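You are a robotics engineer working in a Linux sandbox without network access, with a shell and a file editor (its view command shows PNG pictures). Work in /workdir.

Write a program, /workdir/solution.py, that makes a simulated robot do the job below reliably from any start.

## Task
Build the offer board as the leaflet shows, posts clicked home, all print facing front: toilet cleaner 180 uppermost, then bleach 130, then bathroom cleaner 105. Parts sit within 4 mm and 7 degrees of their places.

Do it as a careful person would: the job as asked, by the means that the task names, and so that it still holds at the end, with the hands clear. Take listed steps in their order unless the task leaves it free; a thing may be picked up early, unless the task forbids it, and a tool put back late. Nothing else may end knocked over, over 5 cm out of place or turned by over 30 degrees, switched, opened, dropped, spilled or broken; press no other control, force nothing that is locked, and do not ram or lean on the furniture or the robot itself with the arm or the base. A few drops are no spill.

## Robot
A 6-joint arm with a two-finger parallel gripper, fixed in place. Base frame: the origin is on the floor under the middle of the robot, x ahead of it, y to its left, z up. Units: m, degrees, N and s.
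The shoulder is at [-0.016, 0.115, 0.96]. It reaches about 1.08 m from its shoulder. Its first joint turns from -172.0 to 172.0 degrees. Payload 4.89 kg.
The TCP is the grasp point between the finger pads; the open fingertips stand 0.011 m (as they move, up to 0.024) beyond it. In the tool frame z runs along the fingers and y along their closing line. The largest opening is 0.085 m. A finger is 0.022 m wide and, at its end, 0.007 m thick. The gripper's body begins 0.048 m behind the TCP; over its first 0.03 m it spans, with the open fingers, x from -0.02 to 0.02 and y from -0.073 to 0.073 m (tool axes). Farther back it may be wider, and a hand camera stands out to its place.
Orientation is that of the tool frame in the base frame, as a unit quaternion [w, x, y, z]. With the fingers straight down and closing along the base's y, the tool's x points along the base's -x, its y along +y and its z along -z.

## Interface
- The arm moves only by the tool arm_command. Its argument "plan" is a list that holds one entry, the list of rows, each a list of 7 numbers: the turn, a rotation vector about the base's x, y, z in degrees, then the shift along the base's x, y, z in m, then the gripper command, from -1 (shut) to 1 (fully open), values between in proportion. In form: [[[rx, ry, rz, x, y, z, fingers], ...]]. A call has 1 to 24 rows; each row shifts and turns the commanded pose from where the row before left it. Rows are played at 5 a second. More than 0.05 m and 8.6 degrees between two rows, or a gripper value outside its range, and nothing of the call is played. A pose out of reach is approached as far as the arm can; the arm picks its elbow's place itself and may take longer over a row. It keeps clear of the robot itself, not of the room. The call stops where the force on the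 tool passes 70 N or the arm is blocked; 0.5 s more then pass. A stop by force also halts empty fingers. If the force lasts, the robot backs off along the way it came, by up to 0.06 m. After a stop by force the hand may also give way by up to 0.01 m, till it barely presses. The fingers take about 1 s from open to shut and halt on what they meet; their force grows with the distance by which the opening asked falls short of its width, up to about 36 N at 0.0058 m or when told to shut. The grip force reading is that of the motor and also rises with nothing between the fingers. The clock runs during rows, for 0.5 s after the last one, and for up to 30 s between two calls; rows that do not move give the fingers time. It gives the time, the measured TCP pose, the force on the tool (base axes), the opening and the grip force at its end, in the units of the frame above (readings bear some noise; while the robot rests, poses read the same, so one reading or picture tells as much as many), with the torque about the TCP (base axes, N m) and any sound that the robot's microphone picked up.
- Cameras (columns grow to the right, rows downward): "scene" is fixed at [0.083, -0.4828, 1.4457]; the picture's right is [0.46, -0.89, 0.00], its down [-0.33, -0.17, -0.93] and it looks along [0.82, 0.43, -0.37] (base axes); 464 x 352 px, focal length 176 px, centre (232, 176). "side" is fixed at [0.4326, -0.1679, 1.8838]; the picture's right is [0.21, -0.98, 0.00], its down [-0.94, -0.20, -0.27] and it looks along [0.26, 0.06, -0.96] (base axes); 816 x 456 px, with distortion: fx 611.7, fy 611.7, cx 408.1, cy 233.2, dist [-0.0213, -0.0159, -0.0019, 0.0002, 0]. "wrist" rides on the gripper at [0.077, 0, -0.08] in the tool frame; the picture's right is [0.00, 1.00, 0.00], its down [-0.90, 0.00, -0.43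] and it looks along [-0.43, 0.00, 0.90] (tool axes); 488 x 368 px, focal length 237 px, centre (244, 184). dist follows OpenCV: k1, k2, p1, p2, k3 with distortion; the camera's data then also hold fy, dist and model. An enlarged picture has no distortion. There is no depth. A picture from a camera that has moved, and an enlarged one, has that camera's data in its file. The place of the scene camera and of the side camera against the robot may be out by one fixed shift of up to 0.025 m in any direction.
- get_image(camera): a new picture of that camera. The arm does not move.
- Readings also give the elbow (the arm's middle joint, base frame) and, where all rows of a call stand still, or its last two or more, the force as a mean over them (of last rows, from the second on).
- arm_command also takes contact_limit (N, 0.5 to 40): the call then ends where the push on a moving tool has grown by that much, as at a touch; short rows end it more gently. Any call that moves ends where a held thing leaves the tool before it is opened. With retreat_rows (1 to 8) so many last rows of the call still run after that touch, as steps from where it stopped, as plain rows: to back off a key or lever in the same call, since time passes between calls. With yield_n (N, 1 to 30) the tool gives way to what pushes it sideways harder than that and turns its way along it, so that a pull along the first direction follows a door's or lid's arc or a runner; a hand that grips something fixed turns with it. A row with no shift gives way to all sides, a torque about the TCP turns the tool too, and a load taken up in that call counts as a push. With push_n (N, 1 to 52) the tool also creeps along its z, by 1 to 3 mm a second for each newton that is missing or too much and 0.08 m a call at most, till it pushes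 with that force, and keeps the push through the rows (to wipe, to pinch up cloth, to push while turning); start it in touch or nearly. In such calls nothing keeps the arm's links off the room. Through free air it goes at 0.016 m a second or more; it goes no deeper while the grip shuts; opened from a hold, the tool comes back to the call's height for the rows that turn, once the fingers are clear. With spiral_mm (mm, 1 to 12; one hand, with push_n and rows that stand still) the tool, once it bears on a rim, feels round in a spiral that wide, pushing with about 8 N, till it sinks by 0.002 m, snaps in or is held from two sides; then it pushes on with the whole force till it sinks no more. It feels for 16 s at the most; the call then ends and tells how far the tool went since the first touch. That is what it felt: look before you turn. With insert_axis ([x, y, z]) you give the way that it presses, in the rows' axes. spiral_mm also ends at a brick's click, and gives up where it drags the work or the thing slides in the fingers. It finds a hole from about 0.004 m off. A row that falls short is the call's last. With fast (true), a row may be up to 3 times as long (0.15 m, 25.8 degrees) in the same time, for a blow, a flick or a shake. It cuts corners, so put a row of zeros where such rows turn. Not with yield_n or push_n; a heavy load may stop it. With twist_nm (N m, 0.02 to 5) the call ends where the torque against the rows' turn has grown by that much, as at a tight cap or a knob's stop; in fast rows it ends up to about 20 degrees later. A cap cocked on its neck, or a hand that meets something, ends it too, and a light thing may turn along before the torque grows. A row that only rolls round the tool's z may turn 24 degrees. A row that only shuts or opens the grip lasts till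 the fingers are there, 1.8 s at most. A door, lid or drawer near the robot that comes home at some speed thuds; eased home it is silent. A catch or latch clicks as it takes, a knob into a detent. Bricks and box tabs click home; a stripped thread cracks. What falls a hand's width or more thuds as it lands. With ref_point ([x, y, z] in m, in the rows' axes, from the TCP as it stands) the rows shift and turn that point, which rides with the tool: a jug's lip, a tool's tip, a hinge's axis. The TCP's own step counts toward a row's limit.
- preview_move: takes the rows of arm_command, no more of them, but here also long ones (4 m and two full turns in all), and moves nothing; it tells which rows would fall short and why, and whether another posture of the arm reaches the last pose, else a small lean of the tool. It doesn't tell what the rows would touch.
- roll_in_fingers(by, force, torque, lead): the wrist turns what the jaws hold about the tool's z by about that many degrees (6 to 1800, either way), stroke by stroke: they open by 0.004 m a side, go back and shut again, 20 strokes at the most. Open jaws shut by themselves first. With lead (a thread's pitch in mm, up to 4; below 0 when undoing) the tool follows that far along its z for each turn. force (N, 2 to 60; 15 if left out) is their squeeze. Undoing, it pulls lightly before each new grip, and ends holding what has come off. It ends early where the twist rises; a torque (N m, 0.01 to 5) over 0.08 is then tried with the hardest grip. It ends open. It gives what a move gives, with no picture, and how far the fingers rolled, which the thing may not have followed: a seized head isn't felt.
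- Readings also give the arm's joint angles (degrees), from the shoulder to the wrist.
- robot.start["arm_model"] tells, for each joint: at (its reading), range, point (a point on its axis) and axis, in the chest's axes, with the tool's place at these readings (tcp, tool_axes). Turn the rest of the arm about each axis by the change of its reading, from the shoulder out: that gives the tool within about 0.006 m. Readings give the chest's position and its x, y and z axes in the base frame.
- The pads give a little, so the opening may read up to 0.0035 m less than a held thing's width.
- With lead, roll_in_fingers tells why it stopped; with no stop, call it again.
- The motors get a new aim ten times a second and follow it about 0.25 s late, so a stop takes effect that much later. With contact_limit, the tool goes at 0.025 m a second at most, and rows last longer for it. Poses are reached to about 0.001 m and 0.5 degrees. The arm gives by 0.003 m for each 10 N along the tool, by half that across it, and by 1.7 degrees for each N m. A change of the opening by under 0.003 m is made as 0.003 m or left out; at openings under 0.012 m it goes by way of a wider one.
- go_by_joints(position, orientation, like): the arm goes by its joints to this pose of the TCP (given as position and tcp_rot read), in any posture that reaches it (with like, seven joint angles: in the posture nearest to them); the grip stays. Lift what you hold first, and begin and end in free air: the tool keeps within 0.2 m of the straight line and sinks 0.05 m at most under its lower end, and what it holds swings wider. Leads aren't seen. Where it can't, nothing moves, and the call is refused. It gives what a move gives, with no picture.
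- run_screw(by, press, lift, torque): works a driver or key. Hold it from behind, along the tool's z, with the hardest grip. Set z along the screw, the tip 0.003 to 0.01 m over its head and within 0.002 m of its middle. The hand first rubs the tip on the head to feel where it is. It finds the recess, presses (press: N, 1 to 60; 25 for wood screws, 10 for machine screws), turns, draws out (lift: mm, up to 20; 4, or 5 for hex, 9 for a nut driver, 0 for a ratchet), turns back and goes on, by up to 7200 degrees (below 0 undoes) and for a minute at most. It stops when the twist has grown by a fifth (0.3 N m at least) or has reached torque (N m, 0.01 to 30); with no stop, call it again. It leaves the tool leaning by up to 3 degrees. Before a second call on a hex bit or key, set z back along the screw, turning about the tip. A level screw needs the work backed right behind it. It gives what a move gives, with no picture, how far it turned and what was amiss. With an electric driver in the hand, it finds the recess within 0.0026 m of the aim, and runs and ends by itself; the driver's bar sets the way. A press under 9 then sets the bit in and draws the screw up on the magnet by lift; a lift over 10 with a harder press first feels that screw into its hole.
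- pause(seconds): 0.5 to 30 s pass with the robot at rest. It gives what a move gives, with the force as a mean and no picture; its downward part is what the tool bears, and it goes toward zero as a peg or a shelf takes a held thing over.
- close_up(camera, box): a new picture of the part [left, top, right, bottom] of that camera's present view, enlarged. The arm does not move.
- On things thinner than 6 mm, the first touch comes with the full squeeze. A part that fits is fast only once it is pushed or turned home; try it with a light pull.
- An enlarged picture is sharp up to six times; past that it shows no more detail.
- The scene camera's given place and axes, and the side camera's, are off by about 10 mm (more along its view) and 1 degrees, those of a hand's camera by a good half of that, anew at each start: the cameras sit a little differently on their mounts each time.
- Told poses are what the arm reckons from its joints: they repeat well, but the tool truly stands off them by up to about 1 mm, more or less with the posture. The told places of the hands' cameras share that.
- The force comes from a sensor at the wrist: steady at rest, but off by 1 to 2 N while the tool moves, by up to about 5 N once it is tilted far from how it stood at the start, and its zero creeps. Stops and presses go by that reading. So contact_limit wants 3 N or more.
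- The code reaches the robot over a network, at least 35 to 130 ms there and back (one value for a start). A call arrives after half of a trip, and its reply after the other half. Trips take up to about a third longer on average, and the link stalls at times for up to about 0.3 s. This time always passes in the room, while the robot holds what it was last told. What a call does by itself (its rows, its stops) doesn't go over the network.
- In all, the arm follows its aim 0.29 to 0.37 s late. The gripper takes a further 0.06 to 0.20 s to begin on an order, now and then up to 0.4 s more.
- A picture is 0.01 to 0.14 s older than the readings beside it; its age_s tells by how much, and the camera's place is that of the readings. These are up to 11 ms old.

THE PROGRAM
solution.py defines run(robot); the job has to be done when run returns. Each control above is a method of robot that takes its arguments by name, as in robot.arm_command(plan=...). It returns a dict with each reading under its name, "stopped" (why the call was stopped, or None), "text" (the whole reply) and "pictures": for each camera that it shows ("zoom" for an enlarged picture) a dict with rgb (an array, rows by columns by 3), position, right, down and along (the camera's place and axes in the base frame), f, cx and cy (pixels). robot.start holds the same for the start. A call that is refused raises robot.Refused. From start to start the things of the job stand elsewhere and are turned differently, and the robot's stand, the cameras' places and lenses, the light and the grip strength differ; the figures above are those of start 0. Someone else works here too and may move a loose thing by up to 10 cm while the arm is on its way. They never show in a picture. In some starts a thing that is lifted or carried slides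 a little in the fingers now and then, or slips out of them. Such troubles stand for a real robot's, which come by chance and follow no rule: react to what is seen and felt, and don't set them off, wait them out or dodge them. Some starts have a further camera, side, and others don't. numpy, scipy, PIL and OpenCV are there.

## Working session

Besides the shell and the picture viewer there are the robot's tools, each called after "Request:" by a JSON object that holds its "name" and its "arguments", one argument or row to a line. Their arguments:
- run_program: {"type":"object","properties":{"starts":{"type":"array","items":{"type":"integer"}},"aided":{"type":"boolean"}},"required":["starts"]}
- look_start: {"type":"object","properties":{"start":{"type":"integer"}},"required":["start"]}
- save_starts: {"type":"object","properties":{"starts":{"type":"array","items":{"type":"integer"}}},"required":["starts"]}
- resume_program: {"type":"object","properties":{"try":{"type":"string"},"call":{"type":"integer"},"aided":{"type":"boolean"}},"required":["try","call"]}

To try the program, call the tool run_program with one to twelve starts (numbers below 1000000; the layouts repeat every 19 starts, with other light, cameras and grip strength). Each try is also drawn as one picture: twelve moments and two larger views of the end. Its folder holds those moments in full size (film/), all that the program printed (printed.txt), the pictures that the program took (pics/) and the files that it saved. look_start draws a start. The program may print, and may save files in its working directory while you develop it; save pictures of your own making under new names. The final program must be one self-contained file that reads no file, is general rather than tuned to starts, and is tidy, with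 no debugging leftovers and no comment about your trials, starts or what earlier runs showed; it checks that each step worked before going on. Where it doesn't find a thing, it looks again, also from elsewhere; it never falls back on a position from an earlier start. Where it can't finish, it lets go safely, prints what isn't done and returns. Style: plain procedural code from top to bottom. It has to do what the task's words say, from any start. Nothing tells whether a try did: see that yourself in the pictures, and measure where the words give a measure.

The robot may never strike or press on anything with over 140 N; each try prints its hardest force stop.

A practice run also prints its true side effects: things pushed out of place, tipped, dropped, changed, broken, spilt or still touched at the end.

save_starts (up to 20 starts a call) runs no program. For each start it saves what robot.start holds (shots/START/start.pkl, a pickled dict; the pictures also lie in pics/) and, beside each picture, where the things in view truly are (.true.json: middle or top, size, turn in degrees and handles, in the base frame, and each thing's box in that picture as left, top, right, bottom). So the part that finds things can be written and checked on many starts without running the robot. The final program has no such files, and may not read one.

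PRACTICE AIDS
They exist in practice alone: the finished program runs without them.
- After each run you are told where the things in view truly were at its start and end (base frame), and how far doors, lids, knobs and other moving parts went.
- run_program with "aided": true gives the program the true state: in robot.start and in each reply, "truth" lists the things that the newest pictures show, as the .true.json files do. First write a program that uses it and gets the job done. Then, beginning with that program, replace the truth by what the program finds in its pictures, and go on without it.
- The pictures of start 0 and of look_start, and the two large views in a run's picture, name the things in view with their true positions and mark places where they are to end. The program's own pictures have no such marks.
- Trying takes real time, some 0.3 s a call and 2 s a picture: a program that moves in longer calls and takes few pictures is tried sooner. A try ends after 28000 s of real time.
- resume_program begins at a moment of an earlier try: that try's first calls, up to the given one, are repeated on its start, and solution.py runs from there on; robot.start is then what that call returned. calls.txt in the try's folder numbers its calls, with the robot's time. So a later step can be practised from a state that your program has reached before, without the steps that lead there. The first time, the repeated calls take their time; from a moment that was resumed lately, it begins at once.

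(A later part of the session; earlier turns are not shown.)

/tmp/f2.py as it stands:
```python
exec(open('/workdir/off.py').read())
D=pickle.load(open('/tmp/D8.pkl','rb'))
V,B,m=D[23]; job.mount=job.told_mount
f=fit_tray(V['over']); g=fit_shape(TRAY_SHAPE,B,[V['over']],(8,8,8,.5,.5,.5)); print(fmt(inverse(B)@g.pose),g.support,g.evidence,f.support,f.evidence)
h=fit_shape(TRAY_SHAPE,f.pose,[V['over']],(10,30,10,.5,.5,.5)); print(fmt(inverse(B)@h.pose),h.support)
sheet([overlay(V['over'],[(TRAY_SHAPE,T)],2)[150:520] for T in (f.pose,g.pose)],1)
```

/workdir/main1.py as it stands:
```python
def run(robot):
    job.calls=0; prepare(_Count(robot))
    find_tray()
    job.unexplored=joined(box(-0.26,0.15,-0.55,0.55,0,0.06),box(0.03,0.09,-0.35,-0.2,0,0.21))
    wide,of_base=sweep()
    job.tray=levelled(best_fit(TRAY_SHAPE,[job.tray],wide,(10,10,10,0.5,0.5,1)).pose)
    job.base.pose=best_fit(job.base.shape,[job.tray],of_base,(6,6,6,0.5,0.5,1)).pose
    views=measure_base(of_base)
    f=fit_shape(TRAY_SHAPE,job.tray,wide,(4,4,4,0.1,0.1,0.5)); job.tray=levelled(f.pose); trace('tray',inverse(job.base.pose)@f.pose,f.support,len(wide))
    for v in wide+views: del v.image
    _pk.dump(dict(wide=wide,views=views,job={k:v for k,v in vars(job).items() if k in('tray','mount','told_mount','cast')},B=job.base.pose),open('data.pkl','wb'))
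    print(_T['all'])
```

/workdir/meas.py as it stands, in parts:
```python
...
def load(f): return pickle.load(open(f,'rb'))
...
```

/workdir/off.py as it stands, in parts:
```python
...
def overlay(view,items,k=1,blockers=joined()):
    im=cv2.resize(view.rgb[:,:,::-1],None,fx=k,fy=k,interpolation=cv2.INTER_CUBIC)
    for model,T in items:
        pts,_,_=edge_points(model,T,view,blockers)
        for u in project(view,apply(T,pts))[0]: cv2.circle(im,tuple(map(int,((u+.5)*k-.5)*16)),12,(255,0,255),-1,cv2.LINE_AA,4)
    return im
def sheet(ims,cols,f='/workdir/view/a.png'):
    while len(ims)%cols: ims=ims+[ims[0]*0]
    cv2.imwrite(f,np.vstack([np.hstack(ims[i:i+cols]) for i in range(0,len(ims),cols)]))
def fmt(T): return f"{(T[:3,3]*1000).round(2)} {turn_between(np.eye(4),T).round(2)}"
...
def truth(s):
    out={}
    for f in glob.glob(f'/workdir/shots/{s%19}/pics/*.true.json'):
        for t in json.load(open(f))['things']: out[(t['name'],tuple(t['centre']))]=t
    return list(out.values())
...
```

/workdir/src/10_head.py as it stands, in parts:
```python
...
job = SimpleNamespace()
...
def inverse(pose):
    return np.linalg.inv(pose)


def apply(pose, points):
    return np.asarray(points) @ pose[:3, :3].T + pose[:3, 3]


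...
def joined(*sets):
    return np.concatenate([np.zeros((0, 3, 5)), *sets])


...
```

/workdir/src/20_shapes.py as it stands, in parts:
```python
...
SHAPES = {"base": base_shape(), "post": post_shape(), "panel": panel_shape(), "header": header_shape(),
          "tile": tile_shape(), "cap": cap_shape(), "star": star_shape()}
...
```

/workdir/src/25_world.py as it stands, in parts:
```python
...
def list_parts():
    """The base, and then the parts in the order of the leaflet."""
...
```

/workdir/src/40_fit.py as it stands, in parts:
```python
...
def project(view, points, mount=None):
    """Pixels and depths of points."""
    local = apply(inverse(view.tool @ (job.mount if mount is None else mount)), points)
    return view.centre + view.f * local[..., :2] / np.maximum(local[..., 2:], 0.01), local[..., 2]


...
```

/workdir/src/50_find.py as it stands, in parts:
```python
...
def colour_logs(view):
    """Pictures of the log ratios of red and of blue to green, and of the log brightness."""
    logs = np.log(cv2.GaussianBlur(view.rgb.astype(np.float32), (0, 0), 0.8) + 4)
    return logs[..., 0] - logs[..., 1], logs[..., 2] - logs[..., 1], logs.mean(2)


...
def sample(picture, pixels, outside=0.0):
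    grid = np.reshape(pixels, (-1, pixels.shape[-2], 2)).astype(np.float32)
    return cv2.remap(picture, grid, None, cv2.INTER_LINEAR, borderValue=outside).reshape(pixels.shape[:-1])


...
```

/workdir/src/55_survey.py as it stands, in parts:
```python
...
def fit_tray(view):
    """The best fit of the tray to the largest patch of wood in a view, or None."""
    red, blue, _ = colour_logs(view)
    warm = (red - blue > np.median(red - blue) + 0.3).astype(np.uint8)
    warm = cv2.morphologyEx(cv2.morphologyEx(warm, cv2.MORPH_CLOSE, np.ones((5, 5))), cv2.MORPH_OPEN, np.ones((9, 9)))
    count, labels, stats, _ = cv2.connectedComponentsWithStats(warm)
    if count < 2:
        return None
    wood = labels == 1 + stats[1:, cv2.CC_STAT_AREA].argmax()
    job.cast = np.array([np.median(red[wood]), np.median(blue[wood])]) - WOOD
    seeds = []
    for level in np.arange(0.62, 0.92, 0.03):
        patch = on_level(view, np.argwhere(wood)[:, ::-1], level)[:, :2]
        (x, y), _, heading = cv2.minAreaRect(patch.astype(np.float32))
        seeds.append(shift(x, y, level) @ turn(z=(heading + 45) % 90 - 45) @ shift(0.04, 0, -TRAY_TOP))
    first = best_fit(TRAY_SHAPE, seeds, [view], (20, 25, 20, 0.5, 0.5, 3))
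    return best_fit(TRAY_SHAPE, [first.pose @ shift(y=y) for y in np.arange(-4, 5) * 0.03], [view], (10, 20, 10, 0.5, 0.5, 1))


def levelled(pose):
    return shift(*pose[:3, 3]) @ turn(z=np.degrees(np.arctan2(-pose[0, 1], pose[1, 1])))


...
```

```bash
cd /workdir && python3 /tmp/f2.py; python3 - <<'E'
exec(open('/workdir/off.py').read())
for s in range(19):
    T=truth(s)
    b=[t for t in T if 'base' in t['name']]
    print(s,len(T),[(t['name'][:12],np.round(t['centre'],3).tolist(),t.get('yaw'),t.get('tilt')) for t in T if ('cap' in t['name'] or t.get('tilt',0)>3)])
print([t['name'] for t in truth(0)])
print(truth(0)[0])
E
```

```text
[10.69  5.97 -0.55] [-0.02 -0.15  0.33] 0.6447606355029531 22.347166493148865 0.48251158570856584 11.830285632255698
[10.93  5.73 -0.78] [ 0.11 -0.16  0.45] 0.6493118350681476
0 16 [('post cap', [0.85, 0.029, 0.757], -41.0, 0), ('post cap', [0.733, -0.365, 0.757], -144.0, 0)]
1 16 [('post cap', [0.519, 0.007, 0.757], 175.0, 0), ('post cap', [0.82, -0.205, 0.757], 104.0, 0)]
2 16 [('post cap', [0.794, 0.029, 0.757], 55.0, 0), ('post cap', [0.8, -0.218, 0.757], -138.0, 0)]
3 16 [('post cap', [0.403, 0.042, 0.754], 141.0, 20), ('post cap', [0.691, -0.113, 0.757], 53.0, 0)]
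4 16 [('post cap', [0.944, 0.139, 0.753], 83.0, 29), ('post cap', [0.925, -0.069, 0.757], -124.0, 0)]
5 16 [('post cap', [0.578, -0.009, 0.757], 58.0, 0), ('post cap', [0.669, -0.2, 0.757], -115.0, 0)]
6 16 [('post cap', [0.792, 0.09, 0.757], 159.0, 0), ('post cap', [0.601, -0.128, 0.757], 148.0, 0)]
7 16 [('post cap', [0.423, 0.208, 0.757], 117.0, 0), ('post cap', [0.392, -0.075, 0.752], -87.0, 90)]
8 16 [('post cap', [0.423, -0.03, 0.757], 75.0, 0), ('post cap', [0.505, -0.231, 0.757], -41.0, 0)]
9 16 [('teal offer p', [0.551, 0.095, 0.772], -78.0, 13), ('post cap', [0.867, -0.119, 0.757], -119.0, 0), ('post cap', [0.657, -0.251, 0.757], 178.0, 0)]
10 16 [('post cap', [0.496, 0.179, 0.757], -77.0, 0), ('post cap', [0.496, -0.08, 0.757], 88.0, 0)]
11 16 [('teal offer p', [0.426, 0.23, 0.755], 90.0, 90), ('post cap', [0.557, 0.052, 0.757], -114.0, 0), ('post cap', [0.762, -0.098, 0.757], -159.0, 0)]
12 16 [('post cap', [0.865, -0.01, 0.757], -26.0, 0), ('post cap', [0.888, -0.11, 0.755], -180.0, 29)]
13 16 [('post cap', [0.472, 0.07, 0.757], 54.0, 0), ('post cap', [0.45, -0.158, 0.753], 98.0, 29)]
14 16 [('post cap', [0.627, 0.089, 0.757], -112.0, 0), ('post cap', [0.862, -0.122, 0.757], -28.0, 0)]
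15 16 [('yellow heade', [0.71, 0.184, 0.759], 89.0, 97), ('post cap', [0.537, 0.004, 0.757], -14.0, 0), ('post cap', [0.471, -0.165, 0.757], -59.0, 0)]
16 16 [('post cap', [0.599, 0.039, 0.753], 105.0, 29), ('post cap', [0.813, -0.197, 0.757], -136.0, 0)]
17 16 [('post cap', [0.478, 0.0, 0.757], 109.0, 0), ('post cap', [0.562, -0.251, 0.757], -114.0, 0)]
18 16 [('post cap', [0.621, -0.095, 0.757], 39.0, 0), ('post cap', [0.895, -0.191, 0.757], -149.0, 0)]
['orange offer panel', 'figure one tile', 'figure zero tile', 'figure five tile', 'blue offer panel', 'figure one tile', 'figure three tile', 'figure zero tile', 'teal offer panel', 'figure one tile', 'figure eight tile', 'figure zero tile', 'yellow header panel', 'post cap', 'post cap', 'red star']
{'name': 'orange offer panel', 'centre': [0.672, 0.183, 0.774], 'size': [0.215, 0.03, 0.05], 'yaw': -90.0, 'tilt': 0, 'foot_top_z': [0.749, 0.799], 'box': [163, 216, 194, 237]}
```

View /workdir/start0/pics/000_side.png

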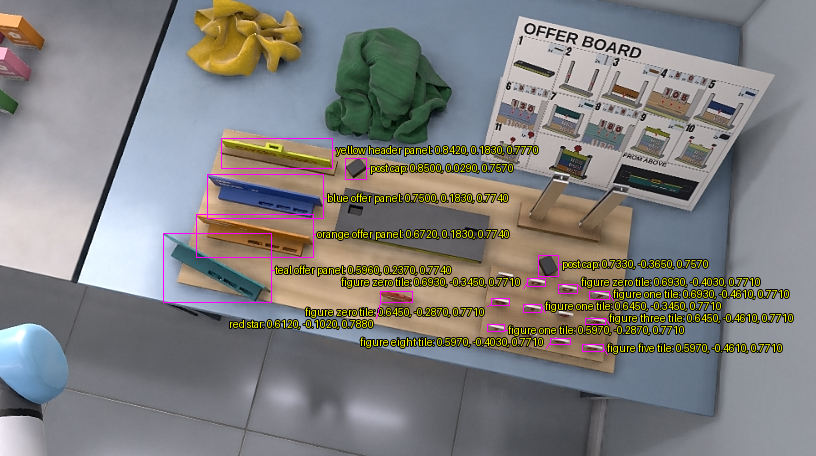

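```bash
cd /workdir && cat > /tmp/f3.py <<'E'
exec(open('/workdir/off.py').read())
D=pickle.load(open('/tmp/D8.pkl','rb'))
V,B,m=D[23]; job.mount=job.told_mount
_f=fit_shape
def fit_shape(*a,**k):
    r=_f(*a,**k); print(fmt(inverse(B)@a[1]),'->',fmt(inverse(B)@r.pose),round(r.support,2),round(r.evidence,1)); return r
f=fit_tray(V['over'])
E
python3 /tmp/f3.py; grep -n "def fit_tray\|def best_fit" src/*.py
```

```text
[ 114.99 -159.56 -128.07] [ 0.06 -0.23  0.03] -> [  80.46 -167.96 -125.54] [ 0.06 -0.21  0.91] 0.33 1.8
[  90.34 -152.5   -98.16] [ 0.06 -0.23  0.03] -> [  76.77 -168.48 -122.62] [-0.04 -0.22  0.31] 0.33 1.8
[  65.69 -145.43  -68.26] [ 0.06 -0.23  0.03] -> [  45.81 -138.75  -64.01] [ 0.05 -0.3   0.51] 0.29 -0.4
[  41.04 -138.37  -38.35] [ 0.06 -0.23  0.03] -> [  10.89 -170.76    1.15] [-0.06 -0.17  0.36] 0.37 4.9
[  16.39 -131.3    -8.44] [ 0.06 -0.23  0.03] -> [  10.02 -170.12    2.39] [ 0.01 -0.1   0.4 ] 0.37 4.6
[  -8.26 -124.24   21.46] [ 0.06 -0.23  0.03] -> [   9.6  -169.78    2.96] [ 0.01 -0.09  0.41] 0.38 5.2
[ -32.91 -117.18   51.37] [ 0.06 -0.23  0.03] -> [ -20.87 -112.14   59.03] [ 0.21 -0.19  0.3 ] 0.33 2.2
[ -57.56 -110.11   81.28] [ 0.06 -0.23  0.03] -> [ -60.04 -105.91   65.19] [ 0.25 -0.06  0.4 ] 0.26 -3.4
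[ -82.21 -103.05  111.18] [ 0.06 -0.23  0.03] -> [-83.18 -99.15  90.72] [ 0.41 -0.   -1.33] 0.23 -5.5
[-106.86  -95.98  141.09] [ 0.06 -0.23  0.03] -> [-104.45 -100.5   140.73] [ 0.09 -0.33  0.17] 0.25 -4.3
[-131.51  -88.92  171.  ] [ 0.06 -0.23  0.03] -> [-121.54  -86.21  177.13] [-0.05 -0.42 -1.56] 0.24 -4.6
[   9.6  -169.78    2.96] [ 0.01 -0.09  0.41] -> [   9.73 -169.88    2.77] [0.01 0.01 0.35] 0.37 4.6
[  10.46 -289.88    2.76] [0.01 0.01 0.35] -> [  10.45 -274.74    1.91] [0.03 0.05 0.3 ] 0.26 -2.7
[  10.28 -259.88    2.76] [0.01 0.01 0.35] -> [  11.53 -244.42   -0.37] [ 0.03 -0.09  0.21] 0.31 0.6
[  10.1  -229.88    2.76] [0.01 0.01 0.35] -> [  10.07 -234.53    1.74] [0.03 0.12 0.26] 0.34 2.6
[   9.91 -199.88    2.77] [0.01 0.01 0.35] -> [   9.43 -182.5     3.47] [-0.09  0.11  0.34] 0.35 3.3
[   9.73 -169.88    2.77] [0.01 0.01 0.35] -> [  10.06 -170.37    2.3 ] [0.01 0.02 0.36] 0.37 4.6
[   9.54 -139.88    2.77] [0.01 0.01 0.35] -> [   9.47 -169.37    3.07] [-0.01  0.07  0.36] 0.38 5.2
[   9.36 -109.89    2.78] [0.01 0.01 0.35] -> [  10.09 -109.51    1.46] [ 0.03 -0.01  0.37] 0.42 7.7
[  9.18 -79.89   2.78] [0.01 0.01 0.35] -> [  8.31 -97.68   3.76] [0.05 0.16 0.38] 0.43 8.5
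[  8.99 -49.89   2.78] [0.01 0.01 0.35] -> [  9.56 -35.57   1.37] [0.08 0.02 0.39] 0.49 12.1
[  9.56 -35.57   1.37] [0.08 0.02 0.39] -> [  9.55 -35.5    1.34] [0.14 0.03 0.44] 0.48 11.8
src/40_fit.py:149:def best_fit(model, seeds, views, doubt, blockers=joined()):
src/55_survey.py:11:def fit_tray(view):
```

```bash
cd /workdir && sed -i 's/for y in np.arange(-4, 5) \* 0.03\]/for y in np.arange(-7, 8) * 0.03]/' src/55_survey.py && python3 /tmp/f3.py | tail -1 && cat src/*.py dev.py main1.py > solution.py
```

```text
[10.78  5.9  -0.58] [ 0.07 -0.14  0.43] -> [10.91  5.87 -0.69] [ 0.08 -0.24  0.44] 0.65 22.7
```

Request:
{"name": "run_program", "arguments": {
  "starts": [49,50,51,53,54,39,44,56]
}}

```text
start 49: the program ran to its end; ended at 57 s after 32 calls; force stops 0; side effects: none; picture: runs/022_start49/film.png
truly, at the start (base frame, m): orange offer panel middle [0.556, 0.362, 0.774], turned -83.0 degrees; figure one tile middle [0.545, -0.245, 0.771], turned -90.0 degrees; figure zero tile middle [0.593, -0.303, 0.771], turned -90.0 degrees; figure five tile middle [0.497, -0.361, 0.771], turned -90.0 degrees; blue offer panel middle [0.65, 0.283, 0.774], turned -90.0 degrees; figure one tile middle [0.497, -0.187, 0.771], turned -90.0 degrees; figure three tile middle [0.545, -0.361, 0.771], turned -90.0 degrees; figure zero tile middle [0.593, -0.245, 0.771], turned -90.0 degrees; teal offer panel middle [0.426, 0.23, 0.755], turned 90.0 degrees; figure one tile middle [0.593, -0.361, 0.771], turned -90.0 degrees; figure eight tile middle [0.497, -0.303, 0.771], turned -90.0 degrees; figure zero tile middle [0.545, -0.187, 0.771], turned -90.0 degrees; yellow header panel middle [0.742, 0.283, 0.777], turned -90.0 degrees;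 post cap middle [0.557, 0.052, 0.757], turned -114.0 degrees; post cap middle [0.762, -0.098, 0.757], turned -159.0 degrees; red star middle [0.512, -0.002, 0.788], turned -90.0 degrees
truly, at the end (base frame, m): orange offer panel middle [0.556, 0.362, 0.774], turned -83.0 degrees; figure one tile middle [0.545, -0.245, 0.771], turned -90.0 degrees; figure zero tile middle [0.593, -0.303, 0.771], turned -90.0 degrees; figure five tile middle [0.497, -0.361, 0.771], turned -90.0 degrees; blue offer panel middle [0.65, 0.283, 0.774], turned -90.0 degrees; figure one tile middle [0.497, -0.187, 0.771], turned -90.0 degrees; figure three tile middle [0.545, -0.361, 0.771], turned -90.0 degrees; figure zero tile middle [0.593, -0.245, 0.771], turned -90.0 degrees; teal offer panel middle [0.426, 0.23, 0.755], turned 90.0 degrees; figure one tile middle [0.593, -0.361, 0.771], turned -90.0 degrees; figure eight tile middle [0.497, -0.303, 0.771], turned -90.0 degrees; figure zero tile middle [0.545, -0.187, 0.771], turned -90.0 degrees; yellow header panel middle [0.742, 0.283, 0.777], turned -90.0 degrees; post cap middle [0.557, 0.052, 0.757], turned -114.0 degrees; post cap middle [0.762, -0.098, 0.757], turned -159.0 degrees; red star middle [0.512, -0.002, 0.788], turned -90.0 degrees
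[2] tray [658.3   5.4 779.4][-0.3  0.3  0.6] 0.55
[32] base [662.   -2.  770.4][-0.   0.3 -0. ] [-6.1 -1.4 12.2][ 0.2 -0.2  0.5] 0.507 0.28 11
[32] tray [ 0.3  0.1 -0.2][ 0.  -0.2  0. ] 0.62 7
44

start 50: the program ran to its end; ended at 55 s after 32 calls; force stops 0; side effects: none; picture: runs/022_start50/film.png
truly, at the start (base frame, m): orange offer panel middle [0.672, 0.233, 0.774], turned -90.0 degrees; figure one tile middle [0.645, -0.295, 0.771], turned -90.0 degrees; figure zero tile middle [0.693, -0.353, 0.771], turned -90.0 degrees; figure five tile middle [0.597, -0.411, 0.771], turned -90.0 degrees; blue offer panel middle [0.753, 0.309, 0.774], turned -96.0 degrees; figure one tile middle [0.597, -0.237, 0.771], turned -90.0 degrees; figure three tile middle [0.645, -0.411, 0.771], turned -90.0 degrees; figure zero tile middle [0.693, -0.295, 0.771], turned -90.0 degrees; teal offer panel middle [0.595, 0.283, 0.774], turned 79.0 degrees; figure one tile middle [0.693, -0.411, 0.771], turned -90.0 degrees; figure eight tile middle [0.597, -0.353, 0.771], turned -90.0 degrees; figure zero tile middle [0.645, -0.237, 0.771], turned -90.0 degrees; yellow header panel middle [0.842, 0.233, 0.777], turned -90.0 degrees; post cap middle [0.865, -0.01, 0.757], turned -27.0 degrees; post cap middle [0.888, -0.111, 0.755], turned -180.0 degrees; red star middle [0.612, -0.052, 0.788], turned -90.0 degrees
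truly, at the end (base frame, m): orange offer panel middle [0.672, 0.233, 0.774], turned -90.0 degrees; figure one tile middle [0.645, -0.295, 0.771], turned -90.0 degrees; figure zero tile middle [0.693, -0.353, 0.771], turned -90.0 degrees; blue offer panel middle [0.753, 0.309, 0.774], turned -96.0 degrees; figure one tile middle [0.597, -0.237, 0.771], turned -90.0 degrees; figure three tile middle [0.645, -0.411, 0.771], turned -90.0 degrees; figure zero tile middle [0.693, -0.295, 0.771], turned -90.0 degrees; teal offer panel middle [0.595, 0.283, 0.774], turned 79.0 degrees; figure one tile middle [0.693, -0.411, 0.771], turned -90.0 degrees; figure zero tile middle [0.645, -0.237, 0.771], turned -90.0 degrees; yellow header panel middle [0.842, 0.233, 0.777], turned -90.0 degrees; post cap middle [0.865, -0.01, 0.757], turned -27.0 degrees; post cap middle [0.888, -0.111, 0.755], turned -180.0 degrees; red star middle [0.612, -0.052, 0.788], turned -90.0 degrees; sign post middle [0.822, -0.277, 0.859], turned -90.0 degrees; sign post middle [0.822, -0.372, 0.859], turned -90.0 degrees
[2] tray [765.3 -51.8 765.6][-0.   0.3 -0.4] 0.576
[32] base [761.7 -52.  770.5][0.1 0.  0.1] [-2.4 -0.6 -4.3][ 0.   0.2 -0.3] 0.526 0.329 11
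[32] tray [ 0.4  0.4 -0.6][-0.   0.1 -0.1] 0.593 7
43

start 51: the program ran to its end; ended at 56 s after 32 calls; force stops 0; side effects: none; picture: runs/022_start51/film.png
truly, at the start (base frame, m): orange offer panel middle [0.584, 0.282, 0.774], turned 98.0 degrees; figure one tile middle [0.545, -0.295, 0.771], turned -90.0 degrees; figure zero tile middle [0.593, -0.353, 0.771], turned -90.0 degrees; figure five tile middle [0.497, -0.411, 0.771], turned -90.0 degrees; blue offer panel middle [0.65, 0.233, 0.774], turned -90.0 degrees; figure one tile middle [0.497, -0.237, 0.771], turned -90.0 degrees; figure three tile middle [0.545, -0.411, 0.771], turned -90.0 degrees; figure zero tile middle [0.593, -0.295, 0.771], turned -90.0 degrees; teal offer panel middle [0.444, 0.231, 0.765], turned -90.0 degrees; figure one tile middle [0.593, -0.411, 0.771], turned -90.0 degrees; figure eight tile middle [0.497, -0.353, 0.771], turned -90.0 degrees; figure zero tile middle [0.545, -0.237, 0.771], turned -90.0 degrees; yellow header panel middle [0.742, 0.233, 0.777], turned -90.0 degrees; post cap middle [0.472, 0.07, 0.757], turned 54.0 degrees; post cap middle [0.45, -0.158, 0.753], turned 98.0 degrees; red star middle [0.512, -0.052, 0.788], turned -90.0 degrees
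truly, at the end (base frame, m): orange offer panel middle [0.584, 0.282, 0.774], turned 98.0 degrees; figure one tile middle [0.545, -0.295, 0.771], turned -90.0 degrees; figure zero tile middle [0.593, -0.353, 0.771], turned -90.0 degrees; figure five tile middle [0.497, -0.411, 0.771], turned -90.0 degrees; blue offer panel middle [0.65, 0.233, 0.774], turned -90.0 degrees; figure one tile middle [0.497, -0.237, 0.771], turned -90.0 degrees; figure three tile middle [0.545, -0.411, 0.771], turned -90.0 degrees; figure zero tile middle [0.593, -0.295, 0.771], turned -90.0 degrees; teal offer panel middle [0.444, 0.231, 0.765], turned -90.0 degrees; figure one tile middle [0.593, -0.411, 0.771], turned -90.0 degrees; figure eight tile middle [0.497, -0.353, 0.771], turned -90.0 degrees; figure zero tile middle [0.545, -0.237, 0.771], turned -90.0 degrees; yellow header panel middle [0.742, 0.233, 0.777], turned -90.0 degrees; post cap middle [0.472, 0.07, 0.757], turned 54.0 degrees; post cap middle [0.45, -0.158, 0.753], turned 98.0 degrees; red star middle [0.512, -0.052, 0.788], turned -90.0 degrees
[2] tray [656.  -60.3 771.5][-0.5  0.2  0.1] 0.493
[32] base [662.9 -52.1 768.8][-0.  -1.7  0. ] [2.6 2.2 7.6][-0.2  0.5  0.2] 0.542 0.409 11
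[32] tray [ 0.7 -0.3  0.3][-0.1  1.8 -0. ] 0.533 7
45

start 53: the program ran to its end; ended at 56 s after 32 calls; force stops 0; side effects: none; picture: runs/022_start53/film.png
truly, at the start (base frame, m): orange offer panel middle [0.584, 0.214, 0.774], turned -85.0 degrees; figure one tile middle [0.545, -0.345, 0.771], turned -90.0 degrees; figure zero tile middle [0.593, -0.403, 0.771], turned -90.0 degrees; figure five tile middle [0.497, -0.461, 0.771], turned -90.0 degrees; blue offer panel middle [0.65, 0.183, 0.774], turned -90.0 degrees; figure one tile middle [0.497, -0.287, 0.771], turned -90.0 degrees; figure three tile middle [0.545, -0.461, 0.771], turned -90.0 degrees; figure zero tile middle [0.593, -0.345, 0.771], turned -90.0 degrees; teal offer panel middle [0.437, 0.237, 0.765], turned -91.0 degrees; figure one tile middle [0.593, -0.461, 0.771], turned -90.0 degrees; figure eight tile middle [0.497, -0.403, 0.771], turned -90.0 degrees; figure zero tile middle [0.545, -0.287, 0.771], turned -90.0 degrees; yellow header panel middle [0.71, 0.184, 0.759], turned 89.0 degrees; post cap middle [0.537, 0.004, 0.757], turned -14.0 degrees; post cap middle [0.471, -0.165, 0.757], turned -59.0 degrees; red star middle [0.512, -0.102, 0.788], turned -90.0 degrees
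truly, at the end (base frame, m): orange offer panel middle [0.584, 0.214, 0.774], turned -85.0 degrees; figure one tile middle [0.545, -0.345, 0.771], turned -90.0 degrees; figure zero tile middle [0.593, -0.403, 0.771], turned -90.0 degrees; figure five tile middle [0.497, -0.461, 0.771], turned -90.0 degrees; blue offer panel middle [0.65, 0.183, 0.774], turned -90.0 degrees; figure one tile middle [0.497, -0.287, 0.771], turned -90.0 degrees; figure three tile middle [0.545, -0.461, 0.771], turned -90.0 degrees; figure zero tile middle [0.593, -0.345, 0.771], turned -90.0 degrees; teal offer panel middle [0.437, 0.237, 0.765], turned -91.0 degrees; figure one tile middle [0.593, -0.461, 0.771], turned -90.0 degrees; figure eight tile middle [0.497, -0.403, 0.771], turned -90.0 degrees; figure zero tile middle [0.545, -0.287, 0.771], turned -90.0 degrees; yellow header panel middle [0.71, 0.184, 0.759], turned 89.0 degrees; post cap middle [0.537, 0.004, 0.757], turned -14.0 degrees; post cap middle [0.471, -0.165, 0.757], turned -59.0 degrees; red star middle [0.512, -0.102, 0.788], turned -90.0 degrees
[2] tray [ 659.3 -102.5  765.7][-0.2  0.4 -0.1] 0.601
[32] base [ 662.  -101.8  768.3][-0.1 -1.9  0. ] [-0.3  3.5  1.9][-0.2  0.1  0.1] 0.552 0.359 11
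[32] tray [1.1 0.3 0.1][0.1 2.  0.1] 0.607 7
45

start 54: the program ran to its end; ended at 60 s after 33 calls; force stops 0; side effects: none; picture: runs/022_start54/film.png
truly, at the start (base frame, m): orange offer panel middle [0.717, 0.347, 0.774], turned 76.0 degrees; figure one tile middle [0.695, -0.195, 0.771], turned -90.0 degrees; figure zero tile middle [0.743, -0.253, 0.771], turned -90.0 degrees; figure five tile middle [0.647, -0.311, 0.771], turned -90.0 degrees; blue offer panel middle [0.85, 0.358, 0.774], turned 93.0 degrees; figure one tile middle [0.647, -0.137, 0.771], turned -90.0 degrees; figure three tile middle [0.695, -0.311, 0.771], turned -90.0 degrees; figure zero tile middle [0.743, -0.195, 0.771], turned -90.0 degrees; teal offer panel middle [0.644, 0.333, 0.774], turned -90.0 degrees; figure one tile middle [0.743, -0.311, 0.771], turned -90.0 degrees; figure eight tile middle [0.647, -0.253, 0.771], turned -90.0 degrees; figure zero tile middle [0.695, -0.137, 0.771], turned -90.0 degrees; yellow header panel middle [0.892, 0.333, 0.777], turned -90.0 degrees; post cap middle [0.599, 0.039, 0.753], turned 105.0 degrees; post cap middle [0.813, -0.197, 0.757], turned -136.0 degrees; red star middle [0.662, 0.048, 0.788], turned -90.0 degrees
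truly, at the end (base frame, m): orange offer panel middle [0.717, 0.347, 0.774], turned 76.0 degrees; figure one tile middle [0.695, -0.195, 0.771], turned -90.0 degrees; figure zero tile middle [0.743, -0.253, 0.771], turned -90.0 degrees; figure five tile middle [0.647, -0.311, 0.771], turned -90.0 degrees; blue offer panel middle [0.85, 0.358, 0.774], turned 93.0 degrees; figure one tile middle [0.647, -0.137, 0.771], turned -90.0 degrees; figure three tile middle [0.695, -0.311, 0.771], turned -90.0 degrees; figure zero tile middle [0.743, -0.195, 0.771], turned -90.0 degrees; teal offer panel middle [0.644, 0.333, 0.774], turned -90.0 degrees; figure one tile middle [0.743, -0.311, 0.771], turned -90.0 degrees; figure eight tile middle [0.647, -0.253, 0.771], turned -90.0 degrees; figure zero tile middle [0.695, -0.137, 0.771], turned -90.0 degrees; yellow header panel middle [0.892, 0.333, 0.777], turned -90.0 degrees; post cap middle [0.599, 0.039, 0.753], turned 105.0 degrees; post cap middle [0.813, -0.197, 0.757], turned -136.0 degrees; red star middle [0.662, 0.048, 0.788], turned -90.0 degrees
[2] tray [809.1  50.9 763.6][-0.2  0.6  0.4] 0.676
[33] base [811.5  48.8 768.4][-0.1 -1.9  0. ] [-0.1 -2.1  0.4][-0.7 -0.1  0.4] 0.601 0.307 11
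[33] tray [1.4 0.3 0.1][0.1 2.1 0.1] 0.631 7
45

start 39: the program ran to its end; ended at 56 s after 32 calls; force stops 0; side effects: none; picture: runs/022_start39/film.png
truly, at the start (base frame, m): orange offer panel middle [0.637, 0.271, 0.774], turned 87.0 degrees; figure one tile middle [0.595, -0.295, 0.771], turned -90.0 degrees; figure zero tile middle [0.643, -0.353, 0.771], turned -90.0 degrees; figure five tile middle [0.547, -0.411, 0.771], turned -90.0 degrees; blue offer panel middle [0.725, 0.209, 0.774], turned -85.0 degrees; figure one tile middle [0.547, -0.237, 0.771], turned -90.0 degrees; figure three tile middle [0.595, -0.411, 0.771], turned -90.0 degrees; figure zero tile middle [0.643, -0.295, 0.771], turned -90.0 degrees; teal offer panel middle [0.551, 0.298, 0.774], turned 75.0 degrees; figure one tile middle [0.643, -0.411, 0.771], turned -90.0 degrees; figure eight tile middle [0.547, -0.353, 0.771], turned -90.0 degrees; figure zero tile middle [0.595, -0.237, 0.771], turned -90.0 degrees; yellow header panel middle [0.792, 0.233, 0.777], turned -90.0 degrees; post cap middle [0.519, 0.007, 0.757], turned 175.0 degrees; post cap middle [0.82, -0.205, 0.757], turned 104.0 degrees; red star middle [0.562, -0.052, 0.788], turned -90.0 degrees
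truly, at the end (base frame, m): orange offer panel middle [0.637, 0.271, 0.774], turned 87.0 degrees; figure one tile middle [0.595, -0.295, 0.771], turned -90.0 degrees; figure zero tile middle [0.643, -0.353, 0.771], turned -90.0 degrees; figure five tile middle [0.547, -0.411, 0.771], turned -90.0 degrees; blue offer panel middle [0.725, 0.209, 0.774], turned -85.0 degrees; figure one tile middle [0.547, -0.237, 0.771], turned -90.0 degrees; figure three tile middle [0.595, -0.411, 0.771], turned -90.0 degrees; figure zero tile middle [0.643, -0.295, 0.771], turned -90.0 degrees; teal offer panel middle [0.551, 0.298, 0.774], turned 75.0 degrees; figure one tile middle [0.643, -0.411, 0.771], turned -90.0 degrees; figure eight tile middle [0.547, -0.353, 0.771], turned -90.0 degrees; figure zero tile middle [0.595, -0.237, 0.771], turned -90.0 degrees; yellow header panel middle [0.792, 0.233, 0.777], turned -90.0 degrees; post cap middle [0.519, 0.007, 0.757], turned 175.0 degrees; post cap middle [0.82, -0.205, 0.757], turned 104.0 degrees; red star middle [0.562, -0.052, 0.788], turned -90.0 degrees
[2] tray [712.4 -48.6 768.6][ 0.4 -0.   0.1] 0.629
[32] base [712.3 -51.9 768.7][-0.  -1.8  0. ] [0.5 0.9 1.7][ 0.  -0.4 -0.2] 0.602 0.321 11
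[32] tray [1.2 0.1 0.2][0. 2. 0.] 0.607 7
44

start 44: the program ran to its end; ended at 56 s after 32 calls; force stops 0; side effects: none; picture: runs/022_start44/film.png
truly, at the start (base frame, m): orange offer panel middle [0.622, 0.283, 0.774], turned -90.0 degrees; figure one tile middle [0.595, -0.245, 0.771], turned -90.0 degrees; figure zero tile middle [0.643, -0.303, 0.771], turned -90.0 degrees; figure five tile middle [0.547, -0.361, 0.771], turned -90.0 degrees; blue offer panel middle [0.7, 0.283, 0.774], turned -90.0 degrees; figure one tile middle [0.547, -0.187, 0.771], turned -90.0 degrees; figure three tile middle [0.595, -0.361, 0.771], turned -90.0 degrees; figure zero tile middle [0.643, -0.245, 0.771], turned -90.0 degrees; teal offer panel middle [0.525, 0.331, 0.774], turned 85.0 degrees; figure one tile middle [0.643, -0.361, 0.771], turned -90.0 degrees; figure eight tile middle [0.547, -0.303, 0.771], turned -90.0 degrees; figure zero tile middle [0.595, -0.187, 0.771], turned -90.0 degrees; yellow header panel middle [0.792, 0.283, 0.777], turned -90.0 degrees; post cap middle [0.792, 0.09, 0.757], turned 159.0 degrees; post cap middle [0.601, -0.128, 0.757], turned 148.0 degrees; red star middle [0.562, -0.002, 0.788], turned -90.0 degrees
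truly, at the end (base frame, m): orange offer panel middle [0.622, 0.283, 0.774], turned -90.0 degrees; figure one tile middle [0.595, -0.245, 0.771], turned -90.0 degrees; figure zero tile middle [0.643, -0.303, 0.771], turned -90.0 degrees; figure five tile middle [0.547, -0.361, 0.771], turned -90.0 degrees; blue offer panel middle [0.7, 0.283, 0.774], turned -90.0 degrees; figure one tile middle [0.547, -0.187, 0.771], turned -90.0 degrees; figure three tile middle [0.595, -0.361, 0.771], turned -90.0 degrees; figure zero tile middle [0.643, -0.245, 0.771], turned -90.0 degrees; teal offer panel middle [0.525, 0.331, 0.774], turned 85.0 degrees; figure one tile middle [0.643, -0.361, 0.771], turned -90.0 degrees; figure eight tile middle [0.547, -0.303, 0.771], turned -90.0 degrees; figure zero tile middle [0.595, -0.187, 0.771], turned -90.0 degrees; yellow header panel middle [0.792, 0.283, 0.777], turned -90.0 degrees; post cap middle [0.792, 0.09, 0.757], turned 159.0 degrees; post cap middle [0.601, -0.128, 0.757], turned 148.0 degrees; red star middle [0.562, -0.002, 0.788], turned -90.0 degrees
[2] tray [706.1  -2.4 770.1][ 0.1  0.6 -0.4] 0.586
[32] base [712.9  -2.9 770.4][ 0.  -0.1 -0.1] [-2.4  0.7  4.4][-0.4  0.1 -0.3] 0.539 0.379 11
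[32] tray [ 0.1 -0.2 -0.3][-0.   0.1 -0. ] 0.647 7
45

start 56: the program ran to its end; ended at 53 s after 32 calls; force stops 0; side effects: none; picture: runs/022_start56/film.png
truly, at the start (base frame, m): orange offer panel middle [0.722, 0.183, 0.774], turned -90.0 degrees; figure one tile middle [0.695, -0.345, 0.771], turned -90.0 degrees; figure zero tile middle [0.743, -0.403, 0.771], turned -90.0 degrees; figure five tile middle [0.647, -0.461, 0.771], turned -90.0 degrees; blue offer panel middle [0.8, 0.183, 0.774], turned -90.0 degrees; figure one tile middle [0.647, -0.287, 0.771], turned -90.0 degrees; figure three tile middle [0.695, -0.461, 0.771], turned -90.0 degrees; figure zero tile middle [0.743, -0.345, 0.771], turned -90.0 degrees; teal offer panel middle [0.627, 0.265, 0.774], turned 102.0 degrees; figure one tile middle [0.743, -0.461, 0.771], turned -90.0 degrees; figure eight tile middle [0.647, -0.403, 0.771], turned -90.0 degrees; figure zero tile middle [0.695, -0.287, 0.771], turned -90.0 degrees; yellow header panel middle [0.892, 0.183, 0.777], turned -90.0 degrees; post cap middle [0.621, -0.095, 0.757], turned 39.0 degrees; post cap middle [0.895, -0.191, 0.757], turned -149.0 degrees; red star middle [0.662, -0.102, 0.788], turned -90.0 degrees
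truly, at the end (base frame, m): orange offer panel middle [0.722, 0.183, 0.774], turned -90.0 degrees; figure one tile middle [0.695, -0.345, 0.771], turned -90.0 degrees; figure zero tile middle [0.743, -0.403, 0.771], turned -90.0 degrees; figure five tile middle [0.647, -0.461, 0.771], turned -90.0 degrees; blue offer panel middle [0.8, 0.183, 0.774], turned -90.0 degrees; figure one tile middle [0.647, -0.287, 0.771], turned -90.0 degrees; figure three tile middle [0.695, -0.461, 0.771], turned -90.0 degrees; figure zero tile middle [0.743, -0.345, 0.771], turned -90.0 degrees; teal offer panel middle [0.627, 0.265, 0.774], turned 102.0 degrees; figure one tile middle [0.743, -0.461, 0.771], turned -90.0 degrees; figure eight tile middle [0.647, -0.403, 0.771], turned -90.0 degrees; figure zero tile middle [0.695, -0.287, 0.771], turned -90.0 degrees; yellow header panel middle [0.892, 0.183, 0.777], turned -90.0 degrees; post cap middle [0.621, -0.095, 0.757], turned 39.0 degrees; post cap middle [0.895, -0.191, 0.757], turned -149.0 degrees; red star middle [0.662, -0.102, 0.788], turned -90.0 degrees
[2] tray [ 814.  -102.6  776.1][0.1 0.  0.1] 0.609
[32] base [ 812.1 -101.8  769.8][0.  0.1 0. ] [ 2.9 -1.6  4.2][ 0.3 -0.2 -0.1] 0.524 0.287 11
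[32] tray [ 0.1  0.  -0.2][-0.   0.1 -0. ] 0.655 7
42
```

```bash
cd /workdir && cat >> off.py <<'E'
def load(s):
    d=pickle.load(open(glob.glob(f'/workdir/runs/02[12]_start{s}/data.pkl')[0],'rb'))
    for v in d['wide']+d['views']: v.image=np.sqrt(v.rgb.astype(np.float32)*255)
    vars(job).update(d['job']); job.held=None; job.unexplored=joined(); list_parts(); job.base.pose=d['B']; job.base.home=True
    return d
STARTS=[41,42,45,47,49,50,51,53,54,39,44,56]
E
cat > /tmp/g1.py <<'E'
exec(open('/workdir/off.py').read())
d=load(39); print(len(d['views']))
sheet([overlay(d['views'][k],[(SHAPES['base'],d['B'])],1.5) for k in (1,2,6,7)],2)
E
python3 /tmp/g1.py
```

```text
11
```

View /workdir/view/a.png

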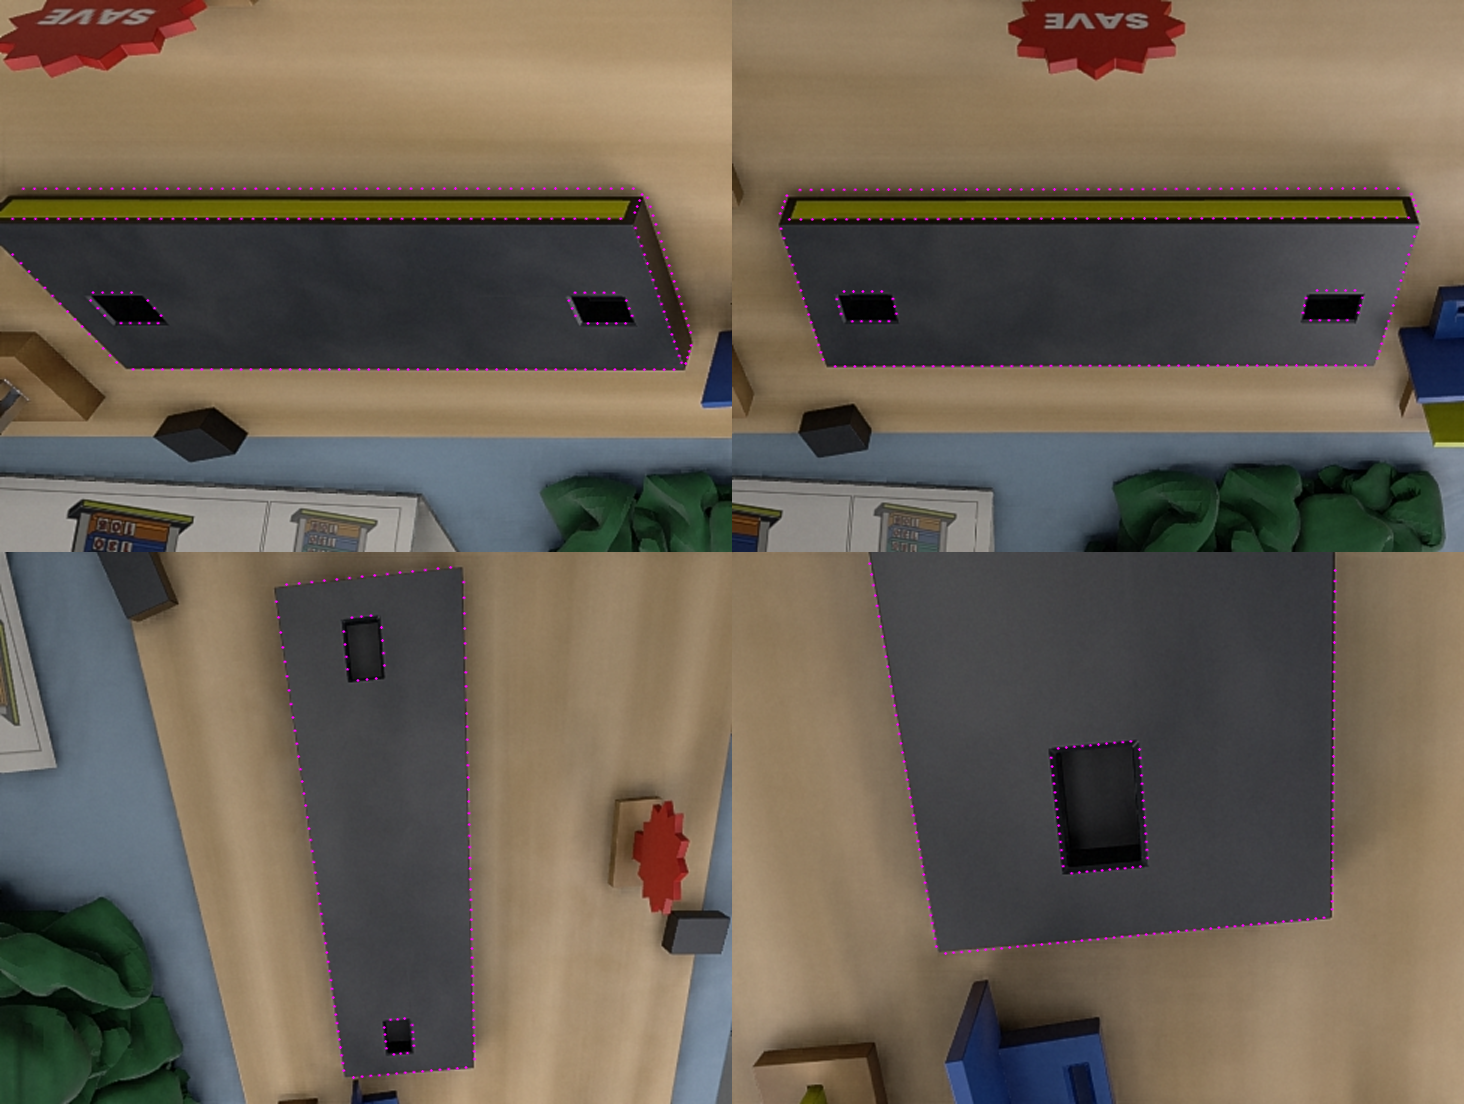

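```bash
cd /workdir && cat > /tmp/g2.py <<'E'
exec(open('/workdir/off.py').read())
for s in (49,50,44,56):
    d=load(s); B=levelled(d['B'])
    for k in (1,2):
        v=d['views'][k]
        z=np.arange(0.003,-0.026,-0.0002)
        pts=apply(B,np.stack([np.stack([np.full_like(z,-0.05),np.full_like(z,y),z],-1) for y in np.linspace(-0.05,0.05,21)]))
        r,b,l=colour_logs(v)
        px=project(v,pts)[0]
        G=sample(v.image[...,1].copy(),px).mean(0); g=np.abs(np.gradient(G))
        pk=[round(z[i]*1000,1) for i in range(1,len(z)-1) if g[i]>g[i-1] and g[i]>=g[i+1] and g[i]>0.5]
        y=np.arange(-0.145,0.145,0.0002); pts=apply(B,np.stack([np.full_like(y,-0.05),y,np.full_like(y,-0.011)],-1))
        G=sample(v.image[...,1].copy(),project(v,pts)[0][None])[0]; g=np.abs(np.gradient(gaussian_filter1d(G,2)))
        print(s,k,round(B[2,3],4),pk,[round(y[i]*1000,1) for i in range(1,len(y)-1) if g[i]>g[i-1] and g[i]>=g[i+1] and g[i]>2.5])
E
python3 /tmp/g2.py
```

```text
49 1 0.7704 [np.float64(0.8), np.float64(-3.0), np.float64(-16.4), np.float64(-18.6), np.float64(-22.0), np.float64(-24.0), np.float64(-25.2)] [np.float64(-136.0), np.float64(135.6), np.float64(140.4), np.float64(143.4)]
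49 2 0.7704 [np.float64(-0.0), np.float64(-3.4), np.float64(-17.0), np.float64(-19.0), np.float64(-24.0), np.float64(-25.0)] [np.float64(-139.4), np.float64(-135.4), np.float64(135.6), np.float64(139.2)]
50 1 0.7705 [np.float64(0.4), np.float64(-3.6), np.float64(-16.6), np.float64(-18.8), np.float64(-22.2), np.float64(-22.8), np.float64(-24.4)] [np.float64(-130.6), np.float64(135.2), np.float64(140.2), np.float64(143.4)]
50 2 0.7705 [np.float64(0.2), np.float64(-3.4), np.float64(-12.6), np.float64(-16.8), np.float64(-19.0), np.float64(-23.6), np.float64(-24.6), np.float64(-25.4)] [np.float64(-139.4), np.float64(-135.2), np.float64(135.4), np.float64(139.2)]
44 1 0.7704 [np.float64(0.2), np.float64(-2.6), np.float64(-3.6), np.float64(-9.0), np.float64(-16.4), np.float64(-19.4), np.float64(-21.6), np.float64(-22.4), np.float64(-23.0), np.float64(-24.8)] [np.float64(-135.4), np.float64(135.6), np.float64(140.8), np.float64(144.0)]
44 2 0.7704 [np.float64(1.8), np.float64(0.4), np.float64(-3.6), np.float64(-5.6), np.float64(-12.8), np.float64(-16.4), np.float64(-18.8), np.float64(-23.6)] [np.float64(-139.8), np.float64(-135.6), np.float64(135.6), np.float64(139.6)]
56 1 0.7698 [np.float64(1.0), np.float64(-0.2), np.float64(-3.4), np.float64(-9.2), np.float64(-15.4), np.float64(-16.4), np.float64(-18.6), np.float64(-20.0), np.float64(-24.0), np.float64(-25.4)] [np.float64(-133.4), np.float64(135.0), np.float64(140.2), np.float64(143.4)]
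56 2 0.7698 [np.float64(2.8), np.float64(1.8), np.float64(0.6), np.float64(-2.2), np.float64(-3.6), np.float64(-4.8), np.float64(-15.2), np.float64(-16.2), np.float64(-16.6), np.float64(-17.8), np.float64(-18.8), np.float64(-19.8), np.float64(-21.8), np.float64(-24.0), np.float64(-25.2)] [np.float64(-139.4), np.float64(-135.4), np.float64(135.6), np.float64(139.4)]
```

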